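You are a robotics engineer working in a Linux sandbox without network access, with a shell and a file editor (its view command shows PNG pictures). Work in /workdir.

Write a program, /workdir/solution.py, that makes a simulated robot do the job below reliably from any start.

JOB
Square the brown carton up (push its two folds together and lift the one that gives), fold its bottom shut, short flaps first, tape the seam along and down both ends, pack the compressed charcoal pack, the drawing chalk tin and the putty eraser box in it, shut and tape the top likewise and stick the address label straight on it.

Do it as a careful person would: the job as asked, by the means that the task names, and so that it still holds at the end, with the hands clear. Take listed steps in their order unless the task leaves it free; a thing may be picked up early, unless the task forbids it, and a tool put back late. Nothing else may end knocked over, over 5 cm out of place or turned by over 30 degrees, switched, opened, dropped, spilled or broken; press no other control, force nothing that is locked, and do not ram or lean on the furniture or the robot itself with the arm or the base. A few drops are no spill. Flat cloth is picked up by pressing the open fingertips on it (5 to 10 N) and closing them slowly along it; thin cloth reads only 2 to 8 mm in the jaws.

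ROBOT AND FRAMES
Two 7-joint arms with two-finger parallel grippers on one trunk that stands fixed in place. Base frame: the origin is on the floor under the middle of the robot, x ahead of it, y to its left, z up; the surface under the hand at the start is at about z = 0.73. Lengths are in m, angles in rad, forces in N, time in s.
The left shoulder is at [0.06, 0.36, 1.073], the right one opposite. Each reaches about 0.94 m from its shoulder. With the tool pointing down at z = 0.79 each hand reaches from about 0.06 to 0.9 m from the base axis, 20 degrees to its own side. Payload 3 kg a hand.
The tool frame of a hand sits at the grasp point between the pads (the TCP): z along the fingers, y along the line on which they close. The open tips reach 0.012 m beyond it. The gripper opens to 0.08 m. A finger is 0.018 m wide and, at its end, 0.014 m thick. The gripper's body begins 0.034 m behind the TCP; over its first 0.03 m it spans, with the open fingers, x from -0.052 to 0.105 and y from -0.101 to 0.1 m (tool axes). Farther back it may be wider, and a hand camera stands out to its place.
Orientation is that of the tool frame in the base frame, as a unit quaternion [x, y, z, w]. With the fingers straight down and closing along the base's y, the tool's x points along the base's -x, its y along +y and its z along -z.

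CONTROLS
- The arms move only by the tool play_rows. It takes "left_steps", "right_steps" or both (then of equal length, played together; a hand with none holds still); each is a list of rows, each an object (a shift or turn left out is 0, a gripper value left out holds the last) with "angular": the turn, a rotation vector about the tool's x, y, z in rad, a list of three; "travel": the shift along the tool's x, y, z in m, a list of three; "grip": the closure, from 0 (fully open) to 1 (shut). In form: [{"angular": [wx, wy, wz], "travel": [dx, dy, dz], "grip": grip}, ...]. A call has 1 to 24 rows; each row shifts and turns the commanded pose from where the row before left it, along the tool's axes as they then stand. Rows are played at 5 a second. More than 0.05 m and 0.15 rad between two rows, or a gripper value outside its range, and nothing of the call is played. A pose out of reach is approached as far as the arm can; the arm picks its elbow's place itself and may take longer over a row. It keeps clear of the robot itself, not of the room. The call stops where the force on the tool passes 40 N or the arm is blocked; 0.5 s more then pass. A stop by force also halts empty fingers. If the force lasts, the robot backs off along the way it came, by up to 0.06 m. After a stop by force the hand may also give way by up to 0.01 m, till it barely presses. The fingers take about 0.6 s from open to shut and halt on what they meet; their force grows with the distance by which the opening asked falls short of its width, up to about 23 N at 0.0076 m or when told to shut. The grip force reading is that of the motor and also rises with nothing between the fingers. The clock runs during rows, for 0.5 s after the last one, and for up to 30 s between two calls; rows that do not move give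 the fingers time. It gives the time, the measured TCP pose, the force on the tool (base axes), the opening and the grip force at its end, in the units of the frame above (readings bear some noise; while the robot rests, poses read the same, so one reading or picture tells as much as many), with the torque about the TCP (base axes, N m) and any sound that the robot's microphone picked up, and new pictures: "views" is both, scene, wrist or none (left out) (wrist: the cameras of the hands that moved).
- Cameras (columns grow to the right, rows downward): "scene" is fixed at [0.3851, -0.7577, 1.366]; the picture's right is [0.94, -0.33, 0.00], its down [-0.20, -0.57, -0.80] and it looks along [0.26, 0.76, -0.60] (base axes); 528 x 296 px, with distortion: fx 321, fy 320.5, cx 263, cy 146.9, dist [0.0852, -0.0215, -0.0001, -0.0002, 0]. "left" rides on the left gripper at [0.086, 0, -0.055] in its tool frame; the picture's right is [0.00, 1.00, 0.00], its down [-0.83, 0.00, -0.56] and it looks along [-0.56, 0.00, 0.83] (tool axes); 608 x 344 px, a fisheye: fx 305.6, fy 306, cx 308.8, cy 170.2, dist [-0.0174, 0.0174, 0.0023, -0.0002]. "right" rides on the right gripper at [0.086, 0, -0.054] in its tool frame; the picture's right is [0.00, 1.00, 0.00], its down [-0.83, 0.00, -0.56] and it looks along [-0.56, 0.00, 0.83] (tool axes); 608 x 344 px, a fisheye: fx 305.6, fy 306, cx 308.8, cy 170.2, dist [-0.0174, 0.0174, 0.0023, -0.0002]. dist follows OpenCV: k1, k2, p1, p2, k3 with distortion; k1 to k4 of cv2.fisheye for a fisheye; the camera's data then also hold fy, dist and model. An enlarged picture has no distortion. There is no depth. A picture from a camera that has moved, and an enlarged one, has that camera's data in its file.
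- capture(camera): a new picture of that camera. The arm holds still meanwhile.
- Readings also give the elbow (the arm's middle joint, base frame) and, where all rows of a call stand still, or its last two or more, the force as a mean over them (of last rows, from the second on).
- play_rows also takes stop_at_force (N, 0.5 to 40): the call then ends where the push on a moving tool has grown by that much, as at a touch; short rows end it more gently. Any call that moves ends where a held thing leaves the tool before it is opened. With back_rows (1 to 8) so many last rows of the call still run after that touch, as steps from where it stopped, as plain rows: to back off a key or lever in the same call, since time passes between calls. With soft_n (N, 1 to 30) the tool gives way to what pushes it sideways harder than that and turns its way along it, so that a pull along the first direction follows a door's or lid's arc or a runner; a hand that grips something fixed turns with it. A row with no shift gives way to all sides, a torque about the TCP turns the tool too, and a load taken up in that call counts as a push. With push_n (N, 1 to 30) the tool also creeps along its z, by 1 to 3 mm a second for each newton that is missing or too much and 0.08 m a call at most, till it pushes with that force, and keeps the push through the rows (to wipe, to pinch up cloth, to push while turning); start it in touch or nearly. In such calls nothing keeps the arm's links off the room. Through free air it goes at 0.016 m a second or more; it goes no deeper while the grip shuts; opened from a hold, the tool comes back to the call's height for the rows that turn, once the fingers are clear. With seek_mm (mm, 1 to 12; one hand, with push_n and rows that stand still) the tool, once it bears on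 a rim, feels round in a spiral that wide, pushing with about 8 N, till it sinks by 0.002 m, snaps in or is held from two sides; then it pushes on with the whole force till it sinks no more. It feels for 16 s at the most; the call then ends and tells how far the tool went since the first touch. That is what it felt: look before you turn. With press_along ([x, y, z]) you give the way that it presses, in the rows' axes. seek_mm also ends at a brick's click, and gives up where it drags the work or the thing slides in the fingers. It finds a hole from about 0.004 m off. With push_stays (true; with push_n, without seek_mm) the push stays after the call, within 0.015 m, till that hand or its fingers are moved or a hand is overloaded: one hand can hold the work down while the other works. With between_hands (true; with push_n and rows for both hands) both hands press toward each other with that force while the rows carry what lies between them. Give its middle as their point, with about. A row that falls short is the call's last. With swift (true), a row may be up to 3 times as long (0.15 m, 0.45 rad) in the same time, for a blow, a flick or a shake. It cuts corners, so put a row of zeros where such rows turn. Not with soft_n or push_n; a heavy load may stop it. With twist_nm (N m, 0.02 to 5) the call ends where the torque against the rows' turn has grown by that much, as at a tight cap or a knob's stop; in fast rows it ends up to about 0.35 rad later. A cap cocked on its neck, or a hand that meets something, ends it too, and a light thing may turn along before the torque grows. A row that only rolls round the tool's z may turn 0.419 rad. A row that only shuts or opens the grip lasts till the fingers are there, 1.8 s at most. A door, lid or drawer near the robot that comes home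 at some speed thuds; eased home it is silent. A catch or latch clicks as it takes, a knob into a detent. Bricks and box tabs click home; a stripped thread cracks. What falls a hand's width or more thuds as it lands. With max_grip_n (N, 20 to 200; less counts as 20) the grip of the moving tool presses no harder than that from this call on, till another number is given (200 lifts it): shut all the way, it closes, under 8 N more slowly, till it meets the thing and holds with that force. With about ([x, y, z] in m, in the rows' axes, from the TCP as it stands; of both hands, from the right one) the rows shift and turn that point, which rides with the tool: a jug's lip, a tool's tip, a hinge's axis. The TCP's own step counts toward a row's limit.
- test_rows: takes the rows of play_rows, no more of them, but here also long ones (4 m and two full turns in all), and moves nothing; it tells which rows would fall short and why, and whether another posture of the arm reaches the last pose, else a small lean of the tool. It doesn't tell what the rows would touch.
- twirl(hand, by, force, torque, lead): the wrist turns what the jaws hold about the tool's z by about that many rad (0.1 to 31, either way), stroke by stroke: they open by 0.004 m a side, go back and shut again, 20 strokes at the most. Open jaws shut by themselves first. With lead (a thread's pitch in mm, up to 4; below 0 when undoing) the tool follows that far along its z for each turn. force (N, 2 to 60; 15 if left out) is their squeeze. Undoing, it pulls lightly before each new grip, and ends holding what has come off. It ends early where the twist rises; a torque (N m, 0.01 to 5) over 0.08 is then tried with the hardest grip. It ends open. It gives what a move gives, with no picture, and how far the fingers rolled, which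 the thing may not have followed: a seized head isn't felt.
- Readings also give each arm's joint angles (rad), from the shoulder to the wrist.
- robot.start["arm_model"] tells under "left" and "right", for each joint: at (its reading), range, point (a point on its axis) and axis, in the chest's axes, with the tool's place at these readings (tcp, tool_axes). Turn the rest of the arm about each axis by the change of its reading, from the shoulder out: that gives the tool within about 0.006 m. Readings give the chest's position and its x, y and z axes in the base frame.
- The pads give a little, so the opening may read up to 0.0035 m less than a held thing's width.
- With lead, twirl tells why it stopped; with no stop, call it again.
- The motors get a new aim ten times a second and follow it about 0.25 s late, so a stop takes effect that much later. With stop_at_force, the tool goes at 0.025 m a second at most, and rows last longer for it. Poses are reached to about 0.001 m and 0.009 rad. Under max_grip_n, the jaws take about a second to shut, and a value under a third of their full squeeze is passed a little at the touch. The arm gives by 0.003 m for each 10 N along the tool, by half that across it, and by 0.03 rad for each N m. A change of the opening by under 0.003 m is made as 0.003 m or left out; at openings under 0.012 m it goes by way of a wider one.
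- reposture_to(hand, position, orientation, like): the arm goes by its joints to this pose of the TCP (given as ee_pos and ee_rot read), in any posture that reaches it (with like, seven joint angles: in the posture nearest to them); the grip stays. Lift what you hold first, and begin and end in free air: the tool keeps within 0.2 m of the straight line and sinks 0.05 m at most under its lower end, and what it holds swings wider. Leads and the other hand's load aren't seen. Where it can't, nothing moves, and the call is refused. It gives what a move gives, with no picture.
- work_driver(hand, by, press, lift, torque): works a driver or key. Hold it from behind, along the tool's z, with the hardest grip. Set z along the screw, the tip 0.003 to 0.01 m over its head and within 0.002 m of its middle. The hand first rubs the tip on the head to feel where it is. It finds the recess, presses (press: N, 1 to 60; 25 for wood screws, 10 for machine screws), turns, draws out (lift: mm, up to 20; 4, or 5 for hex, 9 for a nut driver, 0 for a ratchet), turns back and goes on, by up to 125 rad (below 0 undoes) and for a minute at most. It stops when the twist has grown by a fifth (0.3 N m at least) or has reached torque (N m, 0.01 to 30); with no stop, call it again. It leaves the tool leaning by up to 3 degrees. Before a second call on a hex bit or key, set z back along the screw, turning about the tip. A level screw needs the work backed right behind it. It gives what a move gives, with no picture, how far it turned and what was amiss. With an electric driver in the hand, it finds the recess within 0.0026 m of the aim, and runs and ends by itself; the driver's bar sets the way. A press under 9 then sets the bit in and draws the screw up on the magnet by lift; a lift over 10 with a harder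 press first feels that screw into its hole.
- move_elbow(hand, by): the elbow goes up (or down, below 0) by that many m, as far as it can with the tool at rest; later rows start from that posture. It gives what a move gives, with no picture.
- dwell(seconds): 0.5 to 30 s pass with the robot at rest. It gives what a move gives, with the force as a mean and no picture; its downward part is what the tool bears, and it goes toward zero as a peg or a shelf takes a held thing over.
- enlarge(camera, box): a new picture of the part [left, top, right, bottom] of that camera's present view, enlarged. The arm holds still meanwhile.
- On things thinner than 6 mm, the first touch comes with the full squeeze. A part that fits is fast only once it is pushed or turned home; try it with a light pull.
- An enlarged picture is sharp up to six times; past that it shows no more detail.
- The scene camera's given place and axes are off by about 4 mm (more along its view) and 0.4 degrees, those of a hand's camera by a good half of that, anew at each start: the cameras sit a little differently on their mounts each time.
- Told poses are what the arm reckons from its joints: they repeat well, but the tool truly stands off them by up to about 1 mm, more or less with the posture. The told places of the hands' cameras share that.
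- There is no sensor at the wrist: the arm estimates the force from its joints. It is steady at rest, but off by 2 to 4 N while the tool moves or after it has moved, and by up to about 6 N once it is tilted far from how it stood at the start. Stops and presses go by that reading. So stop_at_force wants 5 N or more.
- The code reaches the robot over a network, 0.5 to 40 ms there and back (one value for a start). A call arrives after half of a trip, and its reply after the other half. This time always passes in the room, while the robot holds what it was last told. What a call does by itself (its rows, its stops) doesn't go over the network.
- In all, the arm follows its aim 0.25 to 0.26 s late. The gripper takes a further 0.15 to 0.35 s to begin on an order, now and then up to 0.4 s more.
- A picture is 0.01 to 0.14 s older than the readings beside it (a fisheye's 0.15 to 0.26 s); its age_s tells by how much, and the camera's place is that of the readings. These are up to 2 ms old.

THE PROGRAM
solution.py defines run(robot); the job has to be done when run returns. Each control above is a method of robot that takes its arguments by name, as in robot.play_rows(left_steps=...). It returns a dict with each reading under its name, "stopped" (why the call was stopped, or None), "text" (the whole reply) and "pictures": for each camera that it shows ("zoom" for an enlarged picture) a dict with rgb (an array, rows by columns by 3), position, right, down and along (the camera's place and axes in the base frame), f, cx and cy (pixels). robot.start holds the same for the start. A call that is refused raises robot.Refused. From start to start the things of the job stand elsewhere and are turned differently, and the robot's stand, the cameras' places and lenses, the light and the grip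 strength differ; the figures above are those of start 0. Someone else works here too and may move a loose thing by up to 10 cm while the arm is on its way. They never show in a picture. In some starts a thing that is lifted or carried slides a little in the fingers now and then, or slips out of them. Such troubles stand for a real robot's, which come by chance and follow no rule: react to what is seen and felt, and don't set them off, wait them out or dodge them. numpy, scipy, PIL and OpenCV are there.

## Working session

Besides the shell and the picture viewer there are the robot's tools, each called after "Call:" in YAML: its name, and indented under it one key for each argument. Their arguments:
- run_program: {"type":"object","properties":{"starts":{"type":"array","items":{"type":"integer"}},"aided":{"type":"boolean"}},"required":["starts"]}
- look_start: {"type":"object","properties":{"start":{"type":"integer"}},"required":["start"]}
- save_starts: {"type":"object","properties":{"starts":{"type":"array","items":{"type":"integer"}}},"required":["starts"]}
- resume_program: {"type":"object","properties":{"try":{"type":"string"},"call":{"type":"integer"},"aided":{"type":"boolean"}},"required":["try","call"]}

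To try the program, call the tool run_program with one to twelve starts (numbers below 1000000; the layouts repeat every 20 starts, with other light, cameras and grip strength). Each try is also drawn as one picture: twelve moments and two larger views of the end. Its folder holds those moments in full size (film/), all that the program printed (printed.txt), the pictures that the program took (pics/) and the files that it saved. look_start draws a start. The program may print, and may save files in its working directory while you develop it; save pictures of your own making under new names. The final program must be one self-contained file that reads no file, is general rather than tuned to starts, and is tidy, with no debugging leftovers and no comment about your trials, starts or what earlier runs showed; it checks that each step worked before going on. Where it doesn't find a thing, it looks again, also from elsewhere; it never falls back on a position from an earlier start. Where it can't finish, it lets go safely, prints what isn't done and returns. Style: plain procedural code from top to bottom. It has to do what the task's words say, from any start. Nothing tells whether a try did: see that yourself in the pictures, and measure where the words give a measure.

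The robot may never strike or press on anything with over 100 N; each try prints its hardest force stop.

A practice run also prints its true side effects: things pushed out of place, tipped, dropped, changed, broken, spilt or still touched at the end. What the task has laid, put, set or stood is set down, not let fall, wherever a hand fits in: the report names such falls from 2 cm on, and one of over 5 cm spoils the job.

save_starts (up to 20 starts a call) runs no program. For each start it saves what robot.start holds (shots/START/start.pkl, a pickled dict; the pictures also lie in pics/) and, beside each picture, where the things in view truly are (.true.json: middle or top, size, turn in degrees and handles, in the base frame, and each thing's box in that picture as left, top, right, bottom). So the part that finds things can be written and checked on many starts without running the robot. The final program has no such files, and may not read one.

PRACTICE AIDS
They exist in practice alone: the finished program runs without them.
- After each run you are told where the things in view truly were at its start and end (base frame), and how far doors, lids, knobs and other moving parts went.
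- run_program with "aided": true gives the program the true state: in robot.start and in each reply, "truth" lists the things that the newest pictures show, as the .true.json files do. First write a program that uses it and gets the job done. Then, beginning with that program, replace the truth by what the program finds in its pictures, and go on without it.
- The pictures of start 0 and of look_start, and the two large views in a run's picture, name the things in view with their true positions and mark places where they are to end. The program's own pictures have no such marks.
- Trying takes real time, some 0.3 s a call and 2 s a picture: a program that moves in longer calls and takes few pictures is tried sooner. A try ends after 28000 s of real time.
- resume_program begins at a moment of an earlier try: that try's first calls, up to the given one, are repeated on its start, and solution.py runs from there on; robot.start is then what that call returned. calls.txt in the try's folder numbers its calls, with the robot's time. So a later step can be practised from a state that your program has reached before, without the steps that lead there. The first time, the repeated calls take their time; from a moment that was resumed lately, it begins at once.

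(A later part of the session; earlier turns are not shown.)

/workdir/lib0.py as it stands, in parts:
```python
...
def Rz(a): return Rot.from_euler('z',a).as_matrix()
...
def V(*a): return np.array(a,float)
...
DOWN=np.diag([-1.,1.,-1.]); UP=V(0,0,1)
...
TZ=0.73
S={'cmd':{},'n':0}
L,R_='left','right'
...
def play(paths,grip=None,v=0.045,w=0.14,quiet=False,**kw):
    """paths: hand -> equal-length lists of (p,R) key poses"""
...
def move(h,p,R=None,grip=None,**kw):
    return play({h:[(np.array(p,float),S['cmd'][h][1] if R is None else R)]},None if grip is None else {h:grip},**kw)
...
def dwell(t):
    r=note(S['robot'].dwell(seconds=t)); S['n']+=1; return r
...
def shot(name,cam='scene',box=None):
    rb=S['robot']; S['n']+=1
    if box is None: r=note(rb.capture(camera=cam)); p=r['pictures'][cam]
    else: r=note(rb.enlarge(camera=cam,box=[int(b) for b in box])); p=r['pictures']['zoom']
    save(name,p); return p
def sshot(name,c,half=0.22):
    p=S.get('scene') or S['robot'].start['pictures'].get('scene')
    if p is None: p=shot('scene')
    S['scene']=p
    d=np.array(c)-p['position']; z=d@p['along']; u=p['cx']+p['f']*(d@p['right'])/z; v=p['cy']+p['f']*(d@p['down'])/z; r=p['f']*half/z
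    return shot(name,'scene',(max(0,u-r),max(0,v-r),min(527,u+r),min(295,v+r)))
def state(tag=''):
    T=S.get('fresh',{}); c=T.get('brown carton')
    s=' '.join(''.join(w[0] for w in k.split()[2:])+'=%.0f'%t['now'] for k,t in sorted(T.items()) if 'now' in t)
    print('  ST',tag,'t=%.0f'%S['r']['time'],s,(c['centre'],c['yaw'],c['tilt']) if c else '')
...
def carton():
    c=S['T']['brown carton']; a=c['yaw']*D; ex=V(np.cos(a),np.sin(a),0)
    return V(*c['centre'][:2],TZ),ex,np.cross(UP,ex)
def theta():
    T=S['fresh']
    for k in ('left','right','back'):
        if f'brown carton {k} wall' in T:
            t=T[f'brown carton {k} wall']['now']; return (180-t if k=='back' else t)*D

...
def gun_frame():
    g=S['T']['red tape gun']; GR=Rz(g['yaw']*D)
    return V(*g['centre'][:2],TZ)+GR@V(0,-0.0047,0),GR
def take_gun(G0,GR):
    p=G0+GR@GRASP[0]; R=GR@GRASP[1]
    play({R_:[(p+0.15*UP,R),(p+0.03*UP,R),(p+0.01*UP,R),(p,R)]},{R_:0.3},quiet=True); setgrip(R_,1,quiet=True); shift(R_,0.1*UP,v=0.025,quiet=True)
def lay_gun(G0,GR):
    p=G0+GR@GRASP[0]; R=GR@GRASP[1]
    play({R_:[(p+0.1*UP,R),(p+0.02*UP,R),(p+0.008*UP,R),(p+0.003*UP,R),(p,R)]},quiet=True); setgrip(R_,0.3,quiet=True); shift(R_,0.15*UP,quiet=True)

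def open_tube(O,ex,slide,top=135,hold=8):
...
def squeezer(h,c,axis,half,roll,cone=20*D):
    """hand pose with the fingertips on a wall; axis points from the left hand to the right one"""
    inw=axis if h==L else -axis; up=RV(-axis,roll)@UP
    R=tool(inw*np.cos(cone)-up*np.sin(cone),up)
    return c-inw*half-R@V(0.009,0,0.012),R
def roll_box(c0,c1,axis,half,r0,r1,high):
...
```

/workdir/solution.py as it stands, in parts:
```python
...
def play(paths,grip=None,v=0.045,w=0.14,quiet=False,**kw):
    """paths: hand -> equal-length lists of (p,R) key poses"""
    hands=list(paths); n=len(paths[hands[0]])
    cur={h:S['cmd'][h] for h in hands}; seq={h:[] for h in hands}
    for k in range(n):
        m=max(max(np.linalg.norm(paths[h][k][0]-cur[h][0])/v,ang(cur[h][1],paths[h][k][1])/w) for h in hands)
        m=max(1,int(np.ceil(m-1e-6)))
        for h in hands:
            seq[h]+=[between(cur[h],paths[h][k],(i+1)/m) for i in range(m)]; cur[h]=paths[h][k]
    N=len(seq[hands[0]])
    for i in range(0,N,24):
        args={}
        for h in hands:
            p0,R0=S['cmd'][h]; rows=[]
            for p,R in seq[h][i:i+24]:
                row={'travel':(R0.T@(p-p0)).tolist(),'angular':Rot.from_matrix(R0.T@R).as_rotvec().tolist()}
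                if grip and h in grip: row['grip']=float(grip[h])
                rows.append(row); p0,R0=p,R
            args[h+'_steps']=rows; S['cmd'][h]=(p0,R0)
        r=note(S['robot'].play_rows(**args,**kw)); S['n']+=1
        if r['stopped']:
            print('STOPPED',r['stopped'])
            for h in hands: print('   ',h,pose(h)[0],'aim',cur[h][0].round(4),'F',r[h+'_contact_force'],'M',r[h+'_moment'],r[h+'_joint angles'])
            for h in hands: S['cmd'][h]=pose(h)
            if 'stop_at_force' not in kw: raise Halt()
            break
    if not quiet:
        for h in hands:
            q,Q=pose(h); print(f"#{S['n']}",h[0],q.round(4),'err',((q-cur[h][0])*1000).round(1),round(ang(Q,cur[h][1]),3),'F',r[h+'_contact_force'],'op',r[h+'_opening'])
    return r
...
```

View /workdir/v/a.png

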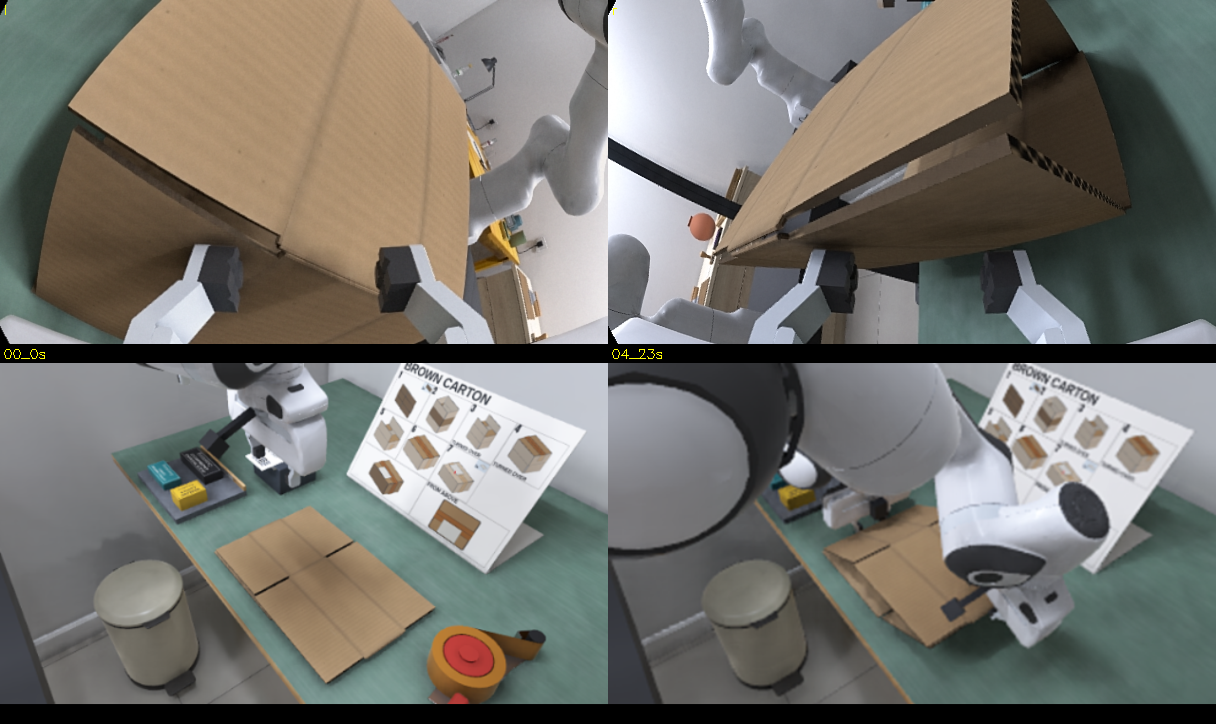

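```bash
cd /workdir; cat > e1.py <<'E'
def job():
    ex=V(0,-1,0); c0=V(0.647,-0.2015,0.9); half=0.1135
    both=lambda seq:{h:[squeezer(h,c,ex,hf,r*D) for c,hf,r in seq] for h in (L,R_)}
    for k in range(3): dwell(2); state('wait')
    shot('l',L); shot('r',R_)
    for r in (-45,-42,-39,-36,-30,-20,-10,0):
        play(both([(c0,half,r)]),w=0.05,quiet=True); state(str(r))
        if abs(theta()/D-90)>8: break
    shot('l2',L); shot('r2',R_)
E
cat lib0.py e1.py > solution.py
```

```text
(no output)
```

Call:
resume_program:
  try: "025_start14"
  call: 27
  aided: true

```text
start 14: the program ran to its end; ended at 73 s after 13 calls; force stops 0; side effects: parcel right is still touched; parcel left is still touched; picture: runs/027_start14/film.png
truly, at the start (base frame, m): brown carton middle [0.643, -0.105, 0.732], turned -90.0 degrees; compressed charcoal pack middle [0.626, 0.267, 0.76], turned -90.0 degrees; brown carton inside top [0.603, -0.105, 0.813], turned -90.0 degrees; drawing chalk tin middle [0.536, 0.282, 0.759], turned -90.0 degrees; putty eraser box middle [0.546, 0.167, 0.765], turned 0.0 degrees; address label middle [0.76, 0.14, 0.805], turned -90.0 degrees; order board middle [0.581, 0.237, 0.746], turned -90.0 degrees; brown carton front bottom flap middle [0.557, -0.105, 0.732], turned to 0.0 degrees (shut 90.0, open 0.0); brown carton left bottom flap middle [0.561, -0.075, 0.738], turned to 0.0 degrees (shut 90.0, open 0.0); brown carton left wall middle [0.643, -0.075, 0.738], turned to 2.0 degrees (shut 90.0, open 0.0); brown carton back bottom flap middle [0.557, -0.265, 0.741], turned to 0.0 degrees (shut 90.0, open 0.0); brown carton back wall middle [0.643, -0.265, 0.741], turned to 178.0 degrees (shut 90.0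, open 0.0); brown carton right bottom flap middle [0.561, -0.295, 0.735], turned to -0.0 degrees (shut 90.0, open 0.0); brown carton right wall middle [0.643, -0.295, 0.735], turned to 2.0 degrees (shut 90.0, open 0.0); brown carton left top flap middle [0.725, -0.075, 0.738], turned to 0.0 degrees (shut 90.0, open 0.0); brown carton front top flap middle [0.729, -0.105, 0.732], turned to 0.0 degrees (shut 90.0, open 0.0)
truly, at the end (base frame, m): brown carton middle [0.635, -0.176, 0.745], turned -86.0 degrees; compressed charcoal pack middle [0.626, 0.267, 0.76], turned -90.0 degrees; address label middle [0.76, 0.14, 0.805], turned -90.0 degrees; brown carton right wall middle [0.643, -0.3, 0.839], turned to 73.3 degrees (shut 90.0, open 0.0); brown carton left wall middle [0.628, -0.078, 0.813], turned to 73.3 degrees (shut 90.0, open 0.0); brown carton right top flap middle [0.725, -0.294, 0.838], turned to -0.0 degrees (shut 90.0, open 0.0); brown carton left top flap middle [0.71, -0.073, 0.813], turned to 0.0 degrees (shut 90.0, open 0.0); brown carton right bottom flap middle [0.56, -0.305, 0.838], turned to -0.0 degrees (shut 90.0, open 0.0); brown carton back wall middle [0.636, -0.202, 0.906], turned to 106.7 degrees (shut 90.0, open 0.0); brown carton left bottom flap middle [0.546, -0.084, 0.813], turned to -0.0 degrees (shut 90.0, open 0.0); brown carton back top flap middle [0.722, -0.197, 0.906], turned to 0.0 degrees (shut 90.0, open 0.0); brown carton back bottom flap middle [0.55, -0.208, 0.906], turned to 0.0 degrees (shut 90.0, open 0.0); brown carton front top flap middle [0.721, -0.17, 0.746], turned to 1.2 degrees (shut 90.0, open 0.0); brown carton front bottom flap middle [0.548, -0.181, 0.745], turned to 0.3 degrees (shut 90.0, open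 0.0); label feeder middle [0.786, 0.14, 0.767], turned -90.0 degrees; order board middle [0.581, 0.237, 0.746], turned -90.0 degrees
truly, parts that move: brown carton front bottom flap turns from 90 (shut) to 0 (open) degrees: 0 at the start, 0 to 0.3 on the way, 0.3 at the end; brown carton left bottom flap turns from 90 (shut) to 0 (open) degrees: 0 at the start, 0 to 0 on the way, -0 at the end; brown carton left wall turns from 90 (shut) to 0 (open) degrees: 2 at the start, 2 to 90.5 on the way, 73.3 at the end; brown carton back bottom flap turns from 90 (shut) to 0 (open) degrees: 0 at the start, 0 to 0 on the way, 0 at the end; brown carton back wall turns from 90 (shut) to 0 (open) degrees: 178 at the start, 89.5 to 178 on the way, 106.7 at the end; brown carton right bottom flap turns from 90 (shut) to 0 (open) degrees: -0 at the start, -0 to -0 on the way, -0 at the end; brown carton right wall turns from 90 (shut) to 0 (open) degrees: 2 at the start, 2 to 90.5 on the way, 73.3 at the end; brown carton left top flap turns from 90 (shut) to 0 (open) degrees: 0 at the start, 0 to 0 on the way, 0 at the end
  ST wait t=62 bbf=0 btf=0 bw=90 fbf=0 lbf=-0 ltf=-0 lw=90 rbf=-0 rtf=-0 rw=90 
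  ST wait t=64 bbf=0 btf=0 bw=90 fbf=0 lbf=-0 ltf=-0 lw=90 rbf=-0 rtf=-0 rw=90 
  ST wait t=67 bbf=0 btf=0 bw=90 fbf=0 lbf=-0 ltf=-0 lw=90 rbf=-0 rtf=-0 rw=90 
  ST -45 t=67 bbf=0 btf=0 bw=90 fbf=0 lbf=-0 ltf=-0 lw=90 rbf=-0 rtf=-0 rw=90 
  ST -42 t=68 bbf=0 btf=0 bw=90 fbf=0 lbf=-0 ltf=-0 lw=90 rbf=-0 rtf=-0 rw=90 
  ST -39 t=69 bbf=0 btf=0 bw=90 fbf=0 lbf=-0 ltf=-0 lw=90 rbf=-0 rtf=-0 rw=90 
  ST -36 t=70 bbf=0 btf=0 bw=90 fbf=0 lbf=-0 ltf=-0 lw=90 rbf=-0 rtf=-0 rw=90 
  ST -30 t=71 bbf=0 btf=0 bw=90 fbf=0 lbf=-0 ltf=-0 lw=90 rbf=-0 rtf=-0 rw=90 
  ST -20 t=73 bbf=0 btf=0 bw=107 fbf=0 lbf=-0 ltf=0 lw=73 rbf=-0 rtf=-0 rw=73
```

```bash
cd /workdir; cp runs/025_start14/solution.py solution.py; python3 - <<'E'
s=open('solution.py').read()
s=s.replace("    if not quiet:","    if False:")
open('solution.py','w').write(s)
E
```

```text
(no output)
```

Call:
run_program:
  starts: [34,54]
  aided: true

```text
start 34: the program ran to its end; ended at 66 s after 32 calls; force stops 0; side effects: none; picture: runs/028_start34/film.png
truly, at the start (base frame, m): brown carton middle [0.643, -0.105, 0.732], turned -90.0 degrees; compressed charcoal pack middle [0.626, 0.267, 0.76], turned -90.0 degrees; brown carton inside top [0.603, -0.105, 0.813], turned -90.0 degrees; drawing chalk tin middle [0.536, 0.282, 0.759], turned -90.0 degrees; putty eraser box middle [0.546, 0.167, 0.765], turned 0.0 degrees; address label middle [0.76, 0.14, 0.805], turned -90.0 degrees; brown carton back wall middle [0.643, -0.265, 0.741], turned to 178.0 degrees (shut 90.0, open 0.0); brown carton back top flap middle [0.729, -0.265, 0.741], turned to 0.0 degrees (shut 90.0, open 0.0); brown carton right wall middle [0.643, -0.295, 0.735], turned to 2.0 degrees (shut 90.0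, open 0.0); brown carton back bottom flap middle [0.557, -0.265, 0.741], turned to 0.0 degrees (shut 90.0, open 0.0); order board middle [0.581, 0.237, 0.746], turned -90.0 degrees; brown carton right top flap middle [0.726, -0.295, 0.735], turned to -0.0 degrees (shut 90.0, open 0.0); brown carton right bottom flap middle [0.561, -0.295, 0.735], turned to -0.0 degrees (shut 90.0, open 0.0); brown carton left wall middle [0.643, -0.075, 0.738], turned to 2.0 degrees (shut 90.0, open 0.0); brown carton front top flap middle [0.729, -0.105, 0.732], turned to 0.0 degrees (shut 90.0, open 0.0); brown carton front bottom flap middle [0.557, -0.105, 0.732], turned to 0.0 degrees (shut 90.0, open 0.0)
truly, at the end (base frame, m): brown carton middle [0.572, -0.155, 0.732], turned -97.0 degrees; compressed charcoal pack middle [0.626, 0.267, 0.76], turned -90.0 degrees; brown carton inside top [0.533, -0.15, 0.813], turned -97.0 degrees; drawing chalk tin middle [0.536, 0.282, 0.759], turned -90.0 degrees; putty eraser box middle [0.546, 0.167, 0.765], turned 0.0 degrees; address label middle [0.76, 0.14, 0.805], turned -90.0 degrees; brown carton left wall middle [0.582, -0.069, 0.81], turned to 71.7 degrees (shut 90.0, open 0.0); brown carton left top flap middle [0.664, -0.08, 0.81], turned to 1.5 degrees (shut 90.0, open 0.0); brown carton right top flap middle [0.638, -0.3, 0.809], turned to 0.7 degrees (shut 90.0, open 0.0); brown carton left bottom flap middle [0.501, -0.059, 0.81], turned to -0.0 degrees (shut 90.0, open 0.0); brown carton right wall middle [0.556, -0.291, 0.809], turned to 71.7 degrees (shut 90.0, open 0.0); brown carton back top flap middle [0.652, -0.215, 0.887], turned to 0.1 degrees (shut 90.0, open 0.0); brown carton back wall middle [0.566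, -0.205, 0.887], turned to 108.3 degrees (shut 90.0, open 0.0); brown carton back bottom flap middle [0.48, -0.194, 0.887], turned to 0.0 degrees (shut 90.0, open 0.0); brown carton right bottom flap middle [0.474, -0.281, 0.809], turned to -0.0 degrees (shut 90.0, open 0.0); brown carton front top flap middle [0.658, -0.166, 0.732], turned to 1.0 degrees (shut 90.0, open 0.0)
truly, parts that move: brown carton back wall turns from 90 (shut) to 0 (open) degrees: 178 at the start, 45 to 178 on the way, 108.3 at the end; brown carton back top flap turns from 90 (shut) to 0 (open) degrees: 0 at the start, 0 to 0.1 on the way, 0.1 at the end; brown carton right wall turns from 90 (shut) to 0 (open) degrees: 2 at the start, 2 to 135 on the way, 71.7 at the end; brown carton back bottom flap turns from 90 (shut) to 0 (open) degrees: 0 at the start, 0 to 0 on the way, 0 at the end; brown carton right top flap turns from 90 (shut) to 0 (open) degrees: -0 at the start, -0 to 0.7 on the way, 0.7 at the end; brown carton right bottom flap turns from 90 (shut) to 0 (open) degrees: -0 at the start, -0 to -0 on the way, -0 at the end; brown carton left wall turns from 90 (shut) to 0 (open) degrees: 2 at the start, 2 to 135 on the way, 71.7 at the end; brown carton front top flap turns from 90 (shut) to 0 (open) degrees: 0 at the start, 0 to 1.2 on the way, 1 at the end
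gave 13.7 8.9
  ST  t=22 bbf=0 btf=0 bw=154 ftf=0 lbf=0 ltf=0 lw=26 rbf=-0 rtf=-0 rw=26 ([0.644, -0.105, 0.734], -90.0, 1)
  ST  t=24 bbf=0 btf=0 bw=130 ftf=0 lbf=0 ltf=0 lw=50 rbf=-0 rtf=-0 rw=50 ([0.644, -0.137, 0.737], -90.0, 3)
  ST  t=26 bbf=0 btf=0 bw=93 fbf=0 lbf=0 ltf=0 lw=87 rbf=-0 rtf=-0 rw=87 ([0.645, -0.189, 0.732], -90.0, 0)
  ST  t=26 bbf=0 btf=0 bw=93 fbf=0 lbf=0 ltf=0 lw=87 rbf=-0 rtf=-0 rw=87 ([0.645, -0.19, 0.732], -90.0, 0)
  ST  t=29 bbf=0 btf=0 bw=92 fbf=0 ftf=0 lbf=0 lw=88 rbf=-0 rtf=-0 rw=88 ([0.645, -0.19, 0.732], -90.0, 0)
  ST  t=33 bbf=0 btf=0 bw=45 fbf=0 ftf=0 lbf=0 lw=135 rbf=-0 rtf=-0 rw=135 ([0.646, -0.195, 0.732], -90.0, 0)
  ST  t=46 bbf=0 btf=0 bw=87 fbf=0 ftf=0 lbf=-0 lw=93 rbf=-0 rtf=-0 rw=93 ([0.646, -0.198, 0.732], -90.0, 0)
  ST rest t=49 bbf=0 btf=0 bw=88 lbf=-0 ltf=-0 lw=92 rbf=-0 rtf=-0 rw=92 ([0.646, -0.198, 0.732], -90.0, 0)
  ST  t=55 btf=0 bw=88 fbf=0 ftf=0 lbf=-0 ltf=-0 lw=92 rbf=-0 rtf=-0 rw=92 ([0.646, -0.198, 0.732], -90.0, 0)
  ST  t=56 btf=0 bw=90 fbf=0 ftf=0 lbf=-0 ltf=-0 lw=90 rbf=-0 rtf=-0 rw=90 ([0.646, -0.196, 0.732], -91.0, 0)
  ST  t=58 btf=0 bw=90 fbf=0 ftf=0 lbf=-0 ltf=-0 lw=90 rbf=-0 rtf=-0 rw=90 ([0.646, -0.196, 0.817], -91.0, 0)
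  ST  t=61 bbf=0 btf=0 bw=116 ftf=1 lbf=-0 ltf=0 lw=64 rbf=-0 rtf=1 rw=64 ([0.573, -0.154, 0.75], -97.0, 10)
  ST  t=63 bbf=0 btf=0 bw=108 ftf=1 lbf=-0 ltf=3 lw=72 rbf=-0 rtf=1 rw=72 ([0.572, -0.155, 0.732], -97.0, 0)
  ST  t=66 bbf=0 btf=0 bw=108 ftf=1 lbf=-0 ltf=2 lw=72 rbf=-0 rtf=1 rw=72 ([0.572, -0.155, 0.732], -97.0, 0)
  ST  t=66 bbf=0 btf=0 bw=108 ftf=1 lbf=-0 ltf=2 lw=72 rbf=-0 rtf=1 rw=72 ([0.572, -0.155, 0.732], -97.0, 0)

start 54: the program ran to its end; ended at 65 s after 33 calls; force stops 0; side effects: none; picture: runs/028_start54/film.png
truly, at the start (base frame, m): brown carton middle [0.643, -0.105, 0.732], turned -90.0 degrees; compressed charcoal pack middle [0.626, 0.267, 0.76], turned -90.0 degrees; brown carton inside top [0.603, -0.105, 0.813], turned -90.0 degrees; drawing chalk tin middle [0.536, 0.282, 0.759], turned -90.0 degrees; putty eraser box middle [0.546, 0.167, 0.765], turned 0.0 degrees; address label middle [0.76, 0.14, 0.805], turned -90.0 degrees; brown carton back wall middle [0.643, -0.265, 0.741], turned to 178.0 degrees (shut 90.0, open 0.0); brown carton back bottom flap middle [0.557, -0.265, 0.741], turned to 0.0 degrees (shut 90.0, open 0.0); brown carton right wall middle [0.643, -0.295, 0.735], turned to 2.0 degrees (shut 90.0, open 0.0); brown carton right bottom flap middle [0.561, -0.295, 0.735], turned to -0.0 degrees (shut 90.0, open 0.0); brown carton back top flap middle [0.729, -0.265, 0.741], turned to 0.0 degrees (shut 90.0, open 0.0); brown carton front bottom flap middle [0.557, -0.105, 0.732], turned to 0.0 degrees (shut 90.0, open 0.0); brown carton left wall middle [0.643, -0.075, 0.738], turned to 2.0 degrees (shut 90.0, open 0.0); brown carton left bottom flap middle [0.561, -0.075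, 0.738], turned to 0.0 degrees (shut 90.0, open 0.0); brown carton right top flap middle [0.726, -0.295, 0.735], turned to -0.0 degrees (shut 90.0, open 0.0); brown carton front top flap middle [0.729, -0.105, 0.732], turned to 0.0 degrees (shut 90.0, open 0.0)
truly, at the end (base frame, m): brown carton middle [0.576, -0.16, 0.732], turned -96.0 degrees; compressed charcoal pack middle [0.626, 0.267, 0.76], turned -90.0 degrees; brown carton inside top [0.536, -0.155, 0.813], turned -96.0 degrees; drawing chalk tin middle [0.536, 0.282, 0.759], turned -90.0 degrees; putty eraser box middle [0.546, 0.167, 0.765], turned 0.0 degrees; address label middle [0.76, 0.14, 0.805], turned -90.0 degrees; brown carton left wall middle [0.585, -0.072, 0.811], turned to 73.0 degrees (shut 90.0, open 0.0); brown carton left top flap middle [0.667, -0.082, 0.81], turned to 1.4 degrees (shut 90.0, open 0.0); brown carton left bottom flap middle [0.503, -0.063, 0.811], turned to -0.0 degrees (shut 90.0, open 0.0); brown carton right top flap middle [0.643, -0.303, 0.81], turned to 0.6 degrees (shut 90.0, open 0.0); brown carton right wall middle [0.561, -0.294, 0.81], turned to 73.0 degrees (shut 90.0, open 0.0); brown carton back top flap middle [0.656, -0.216, 0.888], turned to 0.1 degrees (shut 90.0, open 0.0); brown carton back wall middle [0.57, -0.206, 0.888], turned to 107.0 degrees (shut 90.0, open 0.0); brown carton right bottom flap middle [0.479, -0.285, 0.809], turned to -0.0 degrees (shut 90.0, open 0.0); brown carton back bottom flap middle [0.485, -0.197, 0.888], turned to 0.0 degrees (shut 90.0, open 0.0); brown carton front top flap middle [0.661, -0.169, 0.733], turned to 1.3 degrees (shut 90.0, open 0.0)
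truly, parts that move: brown carton back wall turns from 90 (shut) to 0 (open) degrees: 178 at the start, 45 to 178 on the way, 107 at the end; brown carton back bottom flap turns from 90 (shut) to 0 (open) degrees: 0 at the start, 0 to 0 on the way, 0 at the end; brown carton right wall turns from 90 (shut) to 0 (open) degrees: 2 at the start, 2 to 135 on the way, 73 at the end; brown carton right bottom flap turns from 90 (shut) to 0 (open) degrees: -0 at the start, -0 to -0 on the way, -0 at the end; brown carton back top flap turns from 90 (shut) to 0 (open) degrees: 0 at the start, 0 to 0.1 on the way, 0.1 at the end; brown carton front bottom flap turns from 90 (shut) to 0 (open) degrees: 0 at the start, 0 to 0.1 on the way, 0.1 at the end; brown carton left wall turns from 90 (shut) to 0 (open) degrees: 2 at the start, 2 to 135 on the way, 73 at the end; brown carton left bottom flap turns from 90 (shut) to 0 (open) degrees: 0 at the start, 0 to 0 on the way, -0 at the end
gave 16.35 9.0
  ST  t=23 bbf=0 btf=0 bw=151 fbf=0 lbf=0 ltf=0 lw=29 rbf=-0 rtf=-0 rw=29 ([0.644, -0.106, 0.733], -90.0, 0)
  ST  t=25 bbf=0 btf=0 bw=130 fbf=0 lbf=0 ltf=0 lw=50 rbf=-0 rtf=-0 rw=50 ([0.644, -0.138, 0.737], -90.0, 3)
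  ST  t=26 bbf=0 btf=0 bw=92 fbf=0 lbf=0 ltf=0 lw=88 rbf=-0 rtf=-0 rw=88 ([0.644, -0.192, 0.732], -90.0, 0)
  ST  t=27 bbf=0 btf=0 bw=92 fbf=0 lbf=0 ltf=0 lw=88 rbf=-0 rtf=-0 rw=88 ([0.644, -0.192, 0.732], -90.0, 0)
  ST  t=29 bbf=0 btf=0 bw=92 fbf=0 ftf=0 lbf=0 lw=88 rbf=-0 rtf=-0 rw=88 ([0.644, -0.192, 0.732], -90.0, 0)
  ST  t=33 bbf=0 btf=0 bw=45 fbf=0 ftf=0 ltf=0 lw=135 rbf=-0 rtf=-0 rw=135 ([0.644, -0.199, 0.732], -90.0, 0)
  ST  t=46 bbf=0 btf=0 bw=87 fbf=0 ftf=0 ltf=-0 lw=93 rbf=-0 rtf=-0 rw=93 ([0.643, -0.204, 0.732], -90.0, 0)
  ST rest t=48 bbf=0 btf=0 bw=88 ftf=0 lbf=-0 ltf=-0 lw=92 rbf=-0 rtf=-0 rw=92 ([0.643, -0.204, 0.732], -90.0, 0)
  ST  t=54 bbf=0 btf=0 bw=88 ftf=0 lbf=-0 ltf=-0 lw=92 rbf=-0 rtf=-0 rw=92 ([0.643, -0.204, 0.732], -90.0, 0)
  ST  t=55 btf=0 bw=89 fbf=0 ftf=0 lbf=-0 ltf=-0 lw=91 rbf=-0 rtf=-0 rw=91 ([0.644, -0.203, 0.732], -91.0, 0)
  ST  t=57 btf=0 bw=89 fbf=0 ftf=0 lbf=-0 ltf=-0 lw=91 rbf=-0 rtf=-0 rw=91 ([0.644, -0.203, 0.817], -91.0, 0)
  ST  t=60 bbf=0 btf=0 bw=117 ftf=1 lbf=-0 ltf=0 lw=63 rbf=-0 rtf=1 rw=63 ([0.576, -0.157, 0.753], -97.0, 11)
  ST  t=62 bbf=0 btf=0 bw=107 ftf=1 lbf=-0 ltf=1 lw=73 rbf=-0 rtf=1 rw=73 ([0.574, -0.159, 0.733], -97.0, 1)
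  ST  t=65 bbf=0 btf=0 bw=107 ftf=1 lbf=-0 ltf=1 lw=73 rbf=-0 rtf=1 rw=73 ([0.576, -0.16, 0.732], -96.0, 0)
  ST  t=65 bbf=0 btf=0 bw=107 ftf=1 lbf=-0 ltf=1 lw=73 rbf=-0 rtf=1 rw=73 ([0.576, -0.16, 0.732], -96.0, 0)
```

```bash
cd /workdir; python3 - <<'E'
s=open('lib0.py').read()
s=s.replace("    if not quiet:","    if not quiet and not S.get('hush'):")
s=s.replace("""    s=' '.join(''.join(w[0] for w in k.split()[2:])+'=%.0f'%t['now'] for k,t in sorted(T.items()) if 'now' in t)""",
"""    s=' '.join(''.join(w[0] for w in k.split()[2:])+'=%.0f'%t['now'] for k,t in sorted(T.items()) if 'now' in t and abs(t['now'])>1.5 and 'back wall' not in k and 'right wall' not in k)""")
s+='''
def park_gun():
    move(R_,V(0.52,-0.47,1.02),DOWN,quiet=True); shot('gun',R_)
    G0,GR=gun_frame(); S['gun0']=(G0,GR)
    take_gun(G0,GR); S['gun']=(V(G0[0]-0.04,-0.70,TZ),Rz(10*D)); lay_gun(*S['gun'])
'''
open('lib0.py','w').write(s)
E
cat > e1.py <<'E'
def job():
    S['hush']=1
    park_gun()
    O,ex,ez=carton()
    open_tube(O,ex,0.09)
    if abs(theta()/D-90)>15: return
    O,ex,ez=carton()
    c=O+0.0835*UP+0.16*np.cos(theta())/2*ex
    roll_box(c,V(0.6,-0.2,TZ+0.127),ex,0.1135,-45,45,0.17)
    sshot('s',V(0.6,-0.2,0.85),0.3); state()
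E
cat lib0.py e1.py > solution.py
```

```text
(no output)
```

Call:
run_program:
  starts: [9]
  aided: true

```text
start 9: the program ran to its end; ended at 17 s after 11 calls; force stops 1, the hardest at 40 N; side effects: parcel board is still touched; picture: runs/029_start9/film.png
truly, at the start (base frame, m): brown carton middle [0.593, -0.055, 0.732], turned -90.0 degrees; compressed charcoal pack middle [0.596, 0.223, 0.76], turned -84.0 degrees; brown carton inside top [0.553, -0.055, 0.813], turned -90.0 degrees; drawing chalk tin middle [0.505, 0.229, 0.759], turned -84.0 degrees; putty eraser box middle [0.527, 0.115, 0.765], turned 6.0 degrees; address label middle [0.729, 0.216, 0.805], turned -63.0 degrees; brown carton back wall middle [0.593, -0.215, 0.741], turned to 178.0 degrees (shut 90.0, open 0.0); brown carton back bottom flap middle [0.507, -0.215, 0.741], turned to 0.0 degrees (shut 90.0, open 0.0); brown carton left wall middle [0.593, -0.025, 0.738], turned to 2.0 degrees (shut 90.0, open 0.0); brown carton front bottom flap middle [0.507, -0.055, 0.732], turned to 0.0 degrees (shut 90.0, open 0.0); brown carton right wall middle [0.593, -0.245, 0.735], turned to 2.0 degrees (shut 90.0, open 0.0); brown carton back top flap middle [0.679, -0.215, 0.741], turned to 0.0 degrees (shut 90.0, open 0.0); brown carton left bottom flap middle [0.511, -0.025, 0.738], turned to 0.0 degrees (shut 90.0, open 0.0); brown carton right bottom flap middle [0.511, -0.245, 0.735], turned to -0.0 degrees (shut 90.0, open 0.0); brown carton front top flap middle [0.679, -0.055, 0.732], turned to 0.0 degrees (shut 90.0, open 0.0); brown carton left top flap middle [0.675, -0.025, 0.738], turned to 0.0 degrees (shut 90.0, open 0.0)
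truly, at the end (base frame, m): brown carton middle [0.593, -0.055, 0.732], turned -90.0 degrees; compressed charcoal pack middle [0.596, 0.223, 0.76], turned -84.0 degrees; brown carton inside top [0.553, -0.055, 0.813], turned -90.0 degrees; drawing chalk tin middle [0.505, 0.229, 0.759], turned -84.0 degrees; putty eraser box middle [0.527, 0.115, 0.765], turned 6.0 degrees; address label middle [0.729, 0.216, 0.805], turned -63.0 degrees; brown carton right wall middle [0.593, -0.245, 0.735], turned to 2.0 degrees (shut 90.0, open 0.0); brown carton left wall middle [0.593, -0.025, 0.738], turned to 2.0 degrees (shut 90.0, open 0.0); brown carton back wall middle [0.593, -0.215, 0.741], turned to 178.0 degrees (shut 90.0, open 0.0); brown carton right bottom flap middle [0.511, -0.245, 0.735], turned to -0.0 degrees (shut 90.0, open 0.0); brown carton right top flap middle [0.676, -0.245, 0.735], turned to -0.0 degrees (shut 90.0, open 0.0); order board middle [0.554, 0.188, 0.746], turned -84.0 degrees; brown carton left bottom flap middle [0.511, -0.025, 0.738], turned to 0.0 degrees (shut 90.0, open 0.0); brown carton left top flap middle [0.675, -0.025, 0.738], turned to 0.0 degrees (shut 90.0, open 0.0); brown carton back bottom flap middle [0.507, -0.215, 0.741], turned to 0.0 degrees (shut 90.0, open 0.0); brown carton back top flap middle [0.679, -0.215, 0.741], turned to 0.0 degrees (shut 90.0, open 0.0)
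truly, parts that move: brown carton back wall turns from 90 (shut) to 0 (open) degrees: 178 at the start, 178 to 178 on the way, 178 at the end; brown carton back bottom flap turns from 90 (shut) to 0 (open) degrees: 0 at the start, 0 to 0 on the way, 0 at the end; brown carton left wall turns from 90 (shut) to 0 (open) degrees: 2 at the start, 2 to 2 on the way, 2 at the end; brown carton front bottom flap turns from 90 (shut) to 0 (open) degrees: 0 at the start, 0 to 0 on the way, 0 at the end; brown carton right wall turns from 90 (shut) to 0 (open) degrees: 2 at the start, 2 to 2 on the way, 2 at the end; brown carton back top flap turns from 90 (shut) to 0 (open) degrees: 0 at the start, 0 to 0 on the way, 0 at the end; brown carton left bottom flap turns from 90 (shut) to 0 (open) degrees: 0 at the start, 0 to 0 on the way, 0 at the end; brown carton right bottom flap turns from 90 (shut) to 0 (open) degrees: -0 at the start, -0 to -0 on the way, -0 at the end
STOPPED stopped in row 2 (left hand): the force on the tool passed its limit at 40 N (the readings are from after the stop); the commanded pose is now the measured one
    left [0.5922 0.0748 0.7599] aim [0.593  0.075  0.7435] F [-0.5, 0.2, 0.9] M [-0.01, -0.07, -0.08] [0.288, 0.693, 0.194, 1.967, -0.26, 0.51, -0.908]
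    right [ 0.592  -0.3182  0.7736] aim [ 0.593  -0.3184  0.7589] F [-0.9, 0.5, 0.1] M [-0.18, 0.06, -0.19] [-0.058, 0.539, 0.073, 2.18, 0.798, 0.572, -0.707]
  ST halt t=17 lw=2 ([0.593, -0.055, 0.732], -90.0, 0)
```

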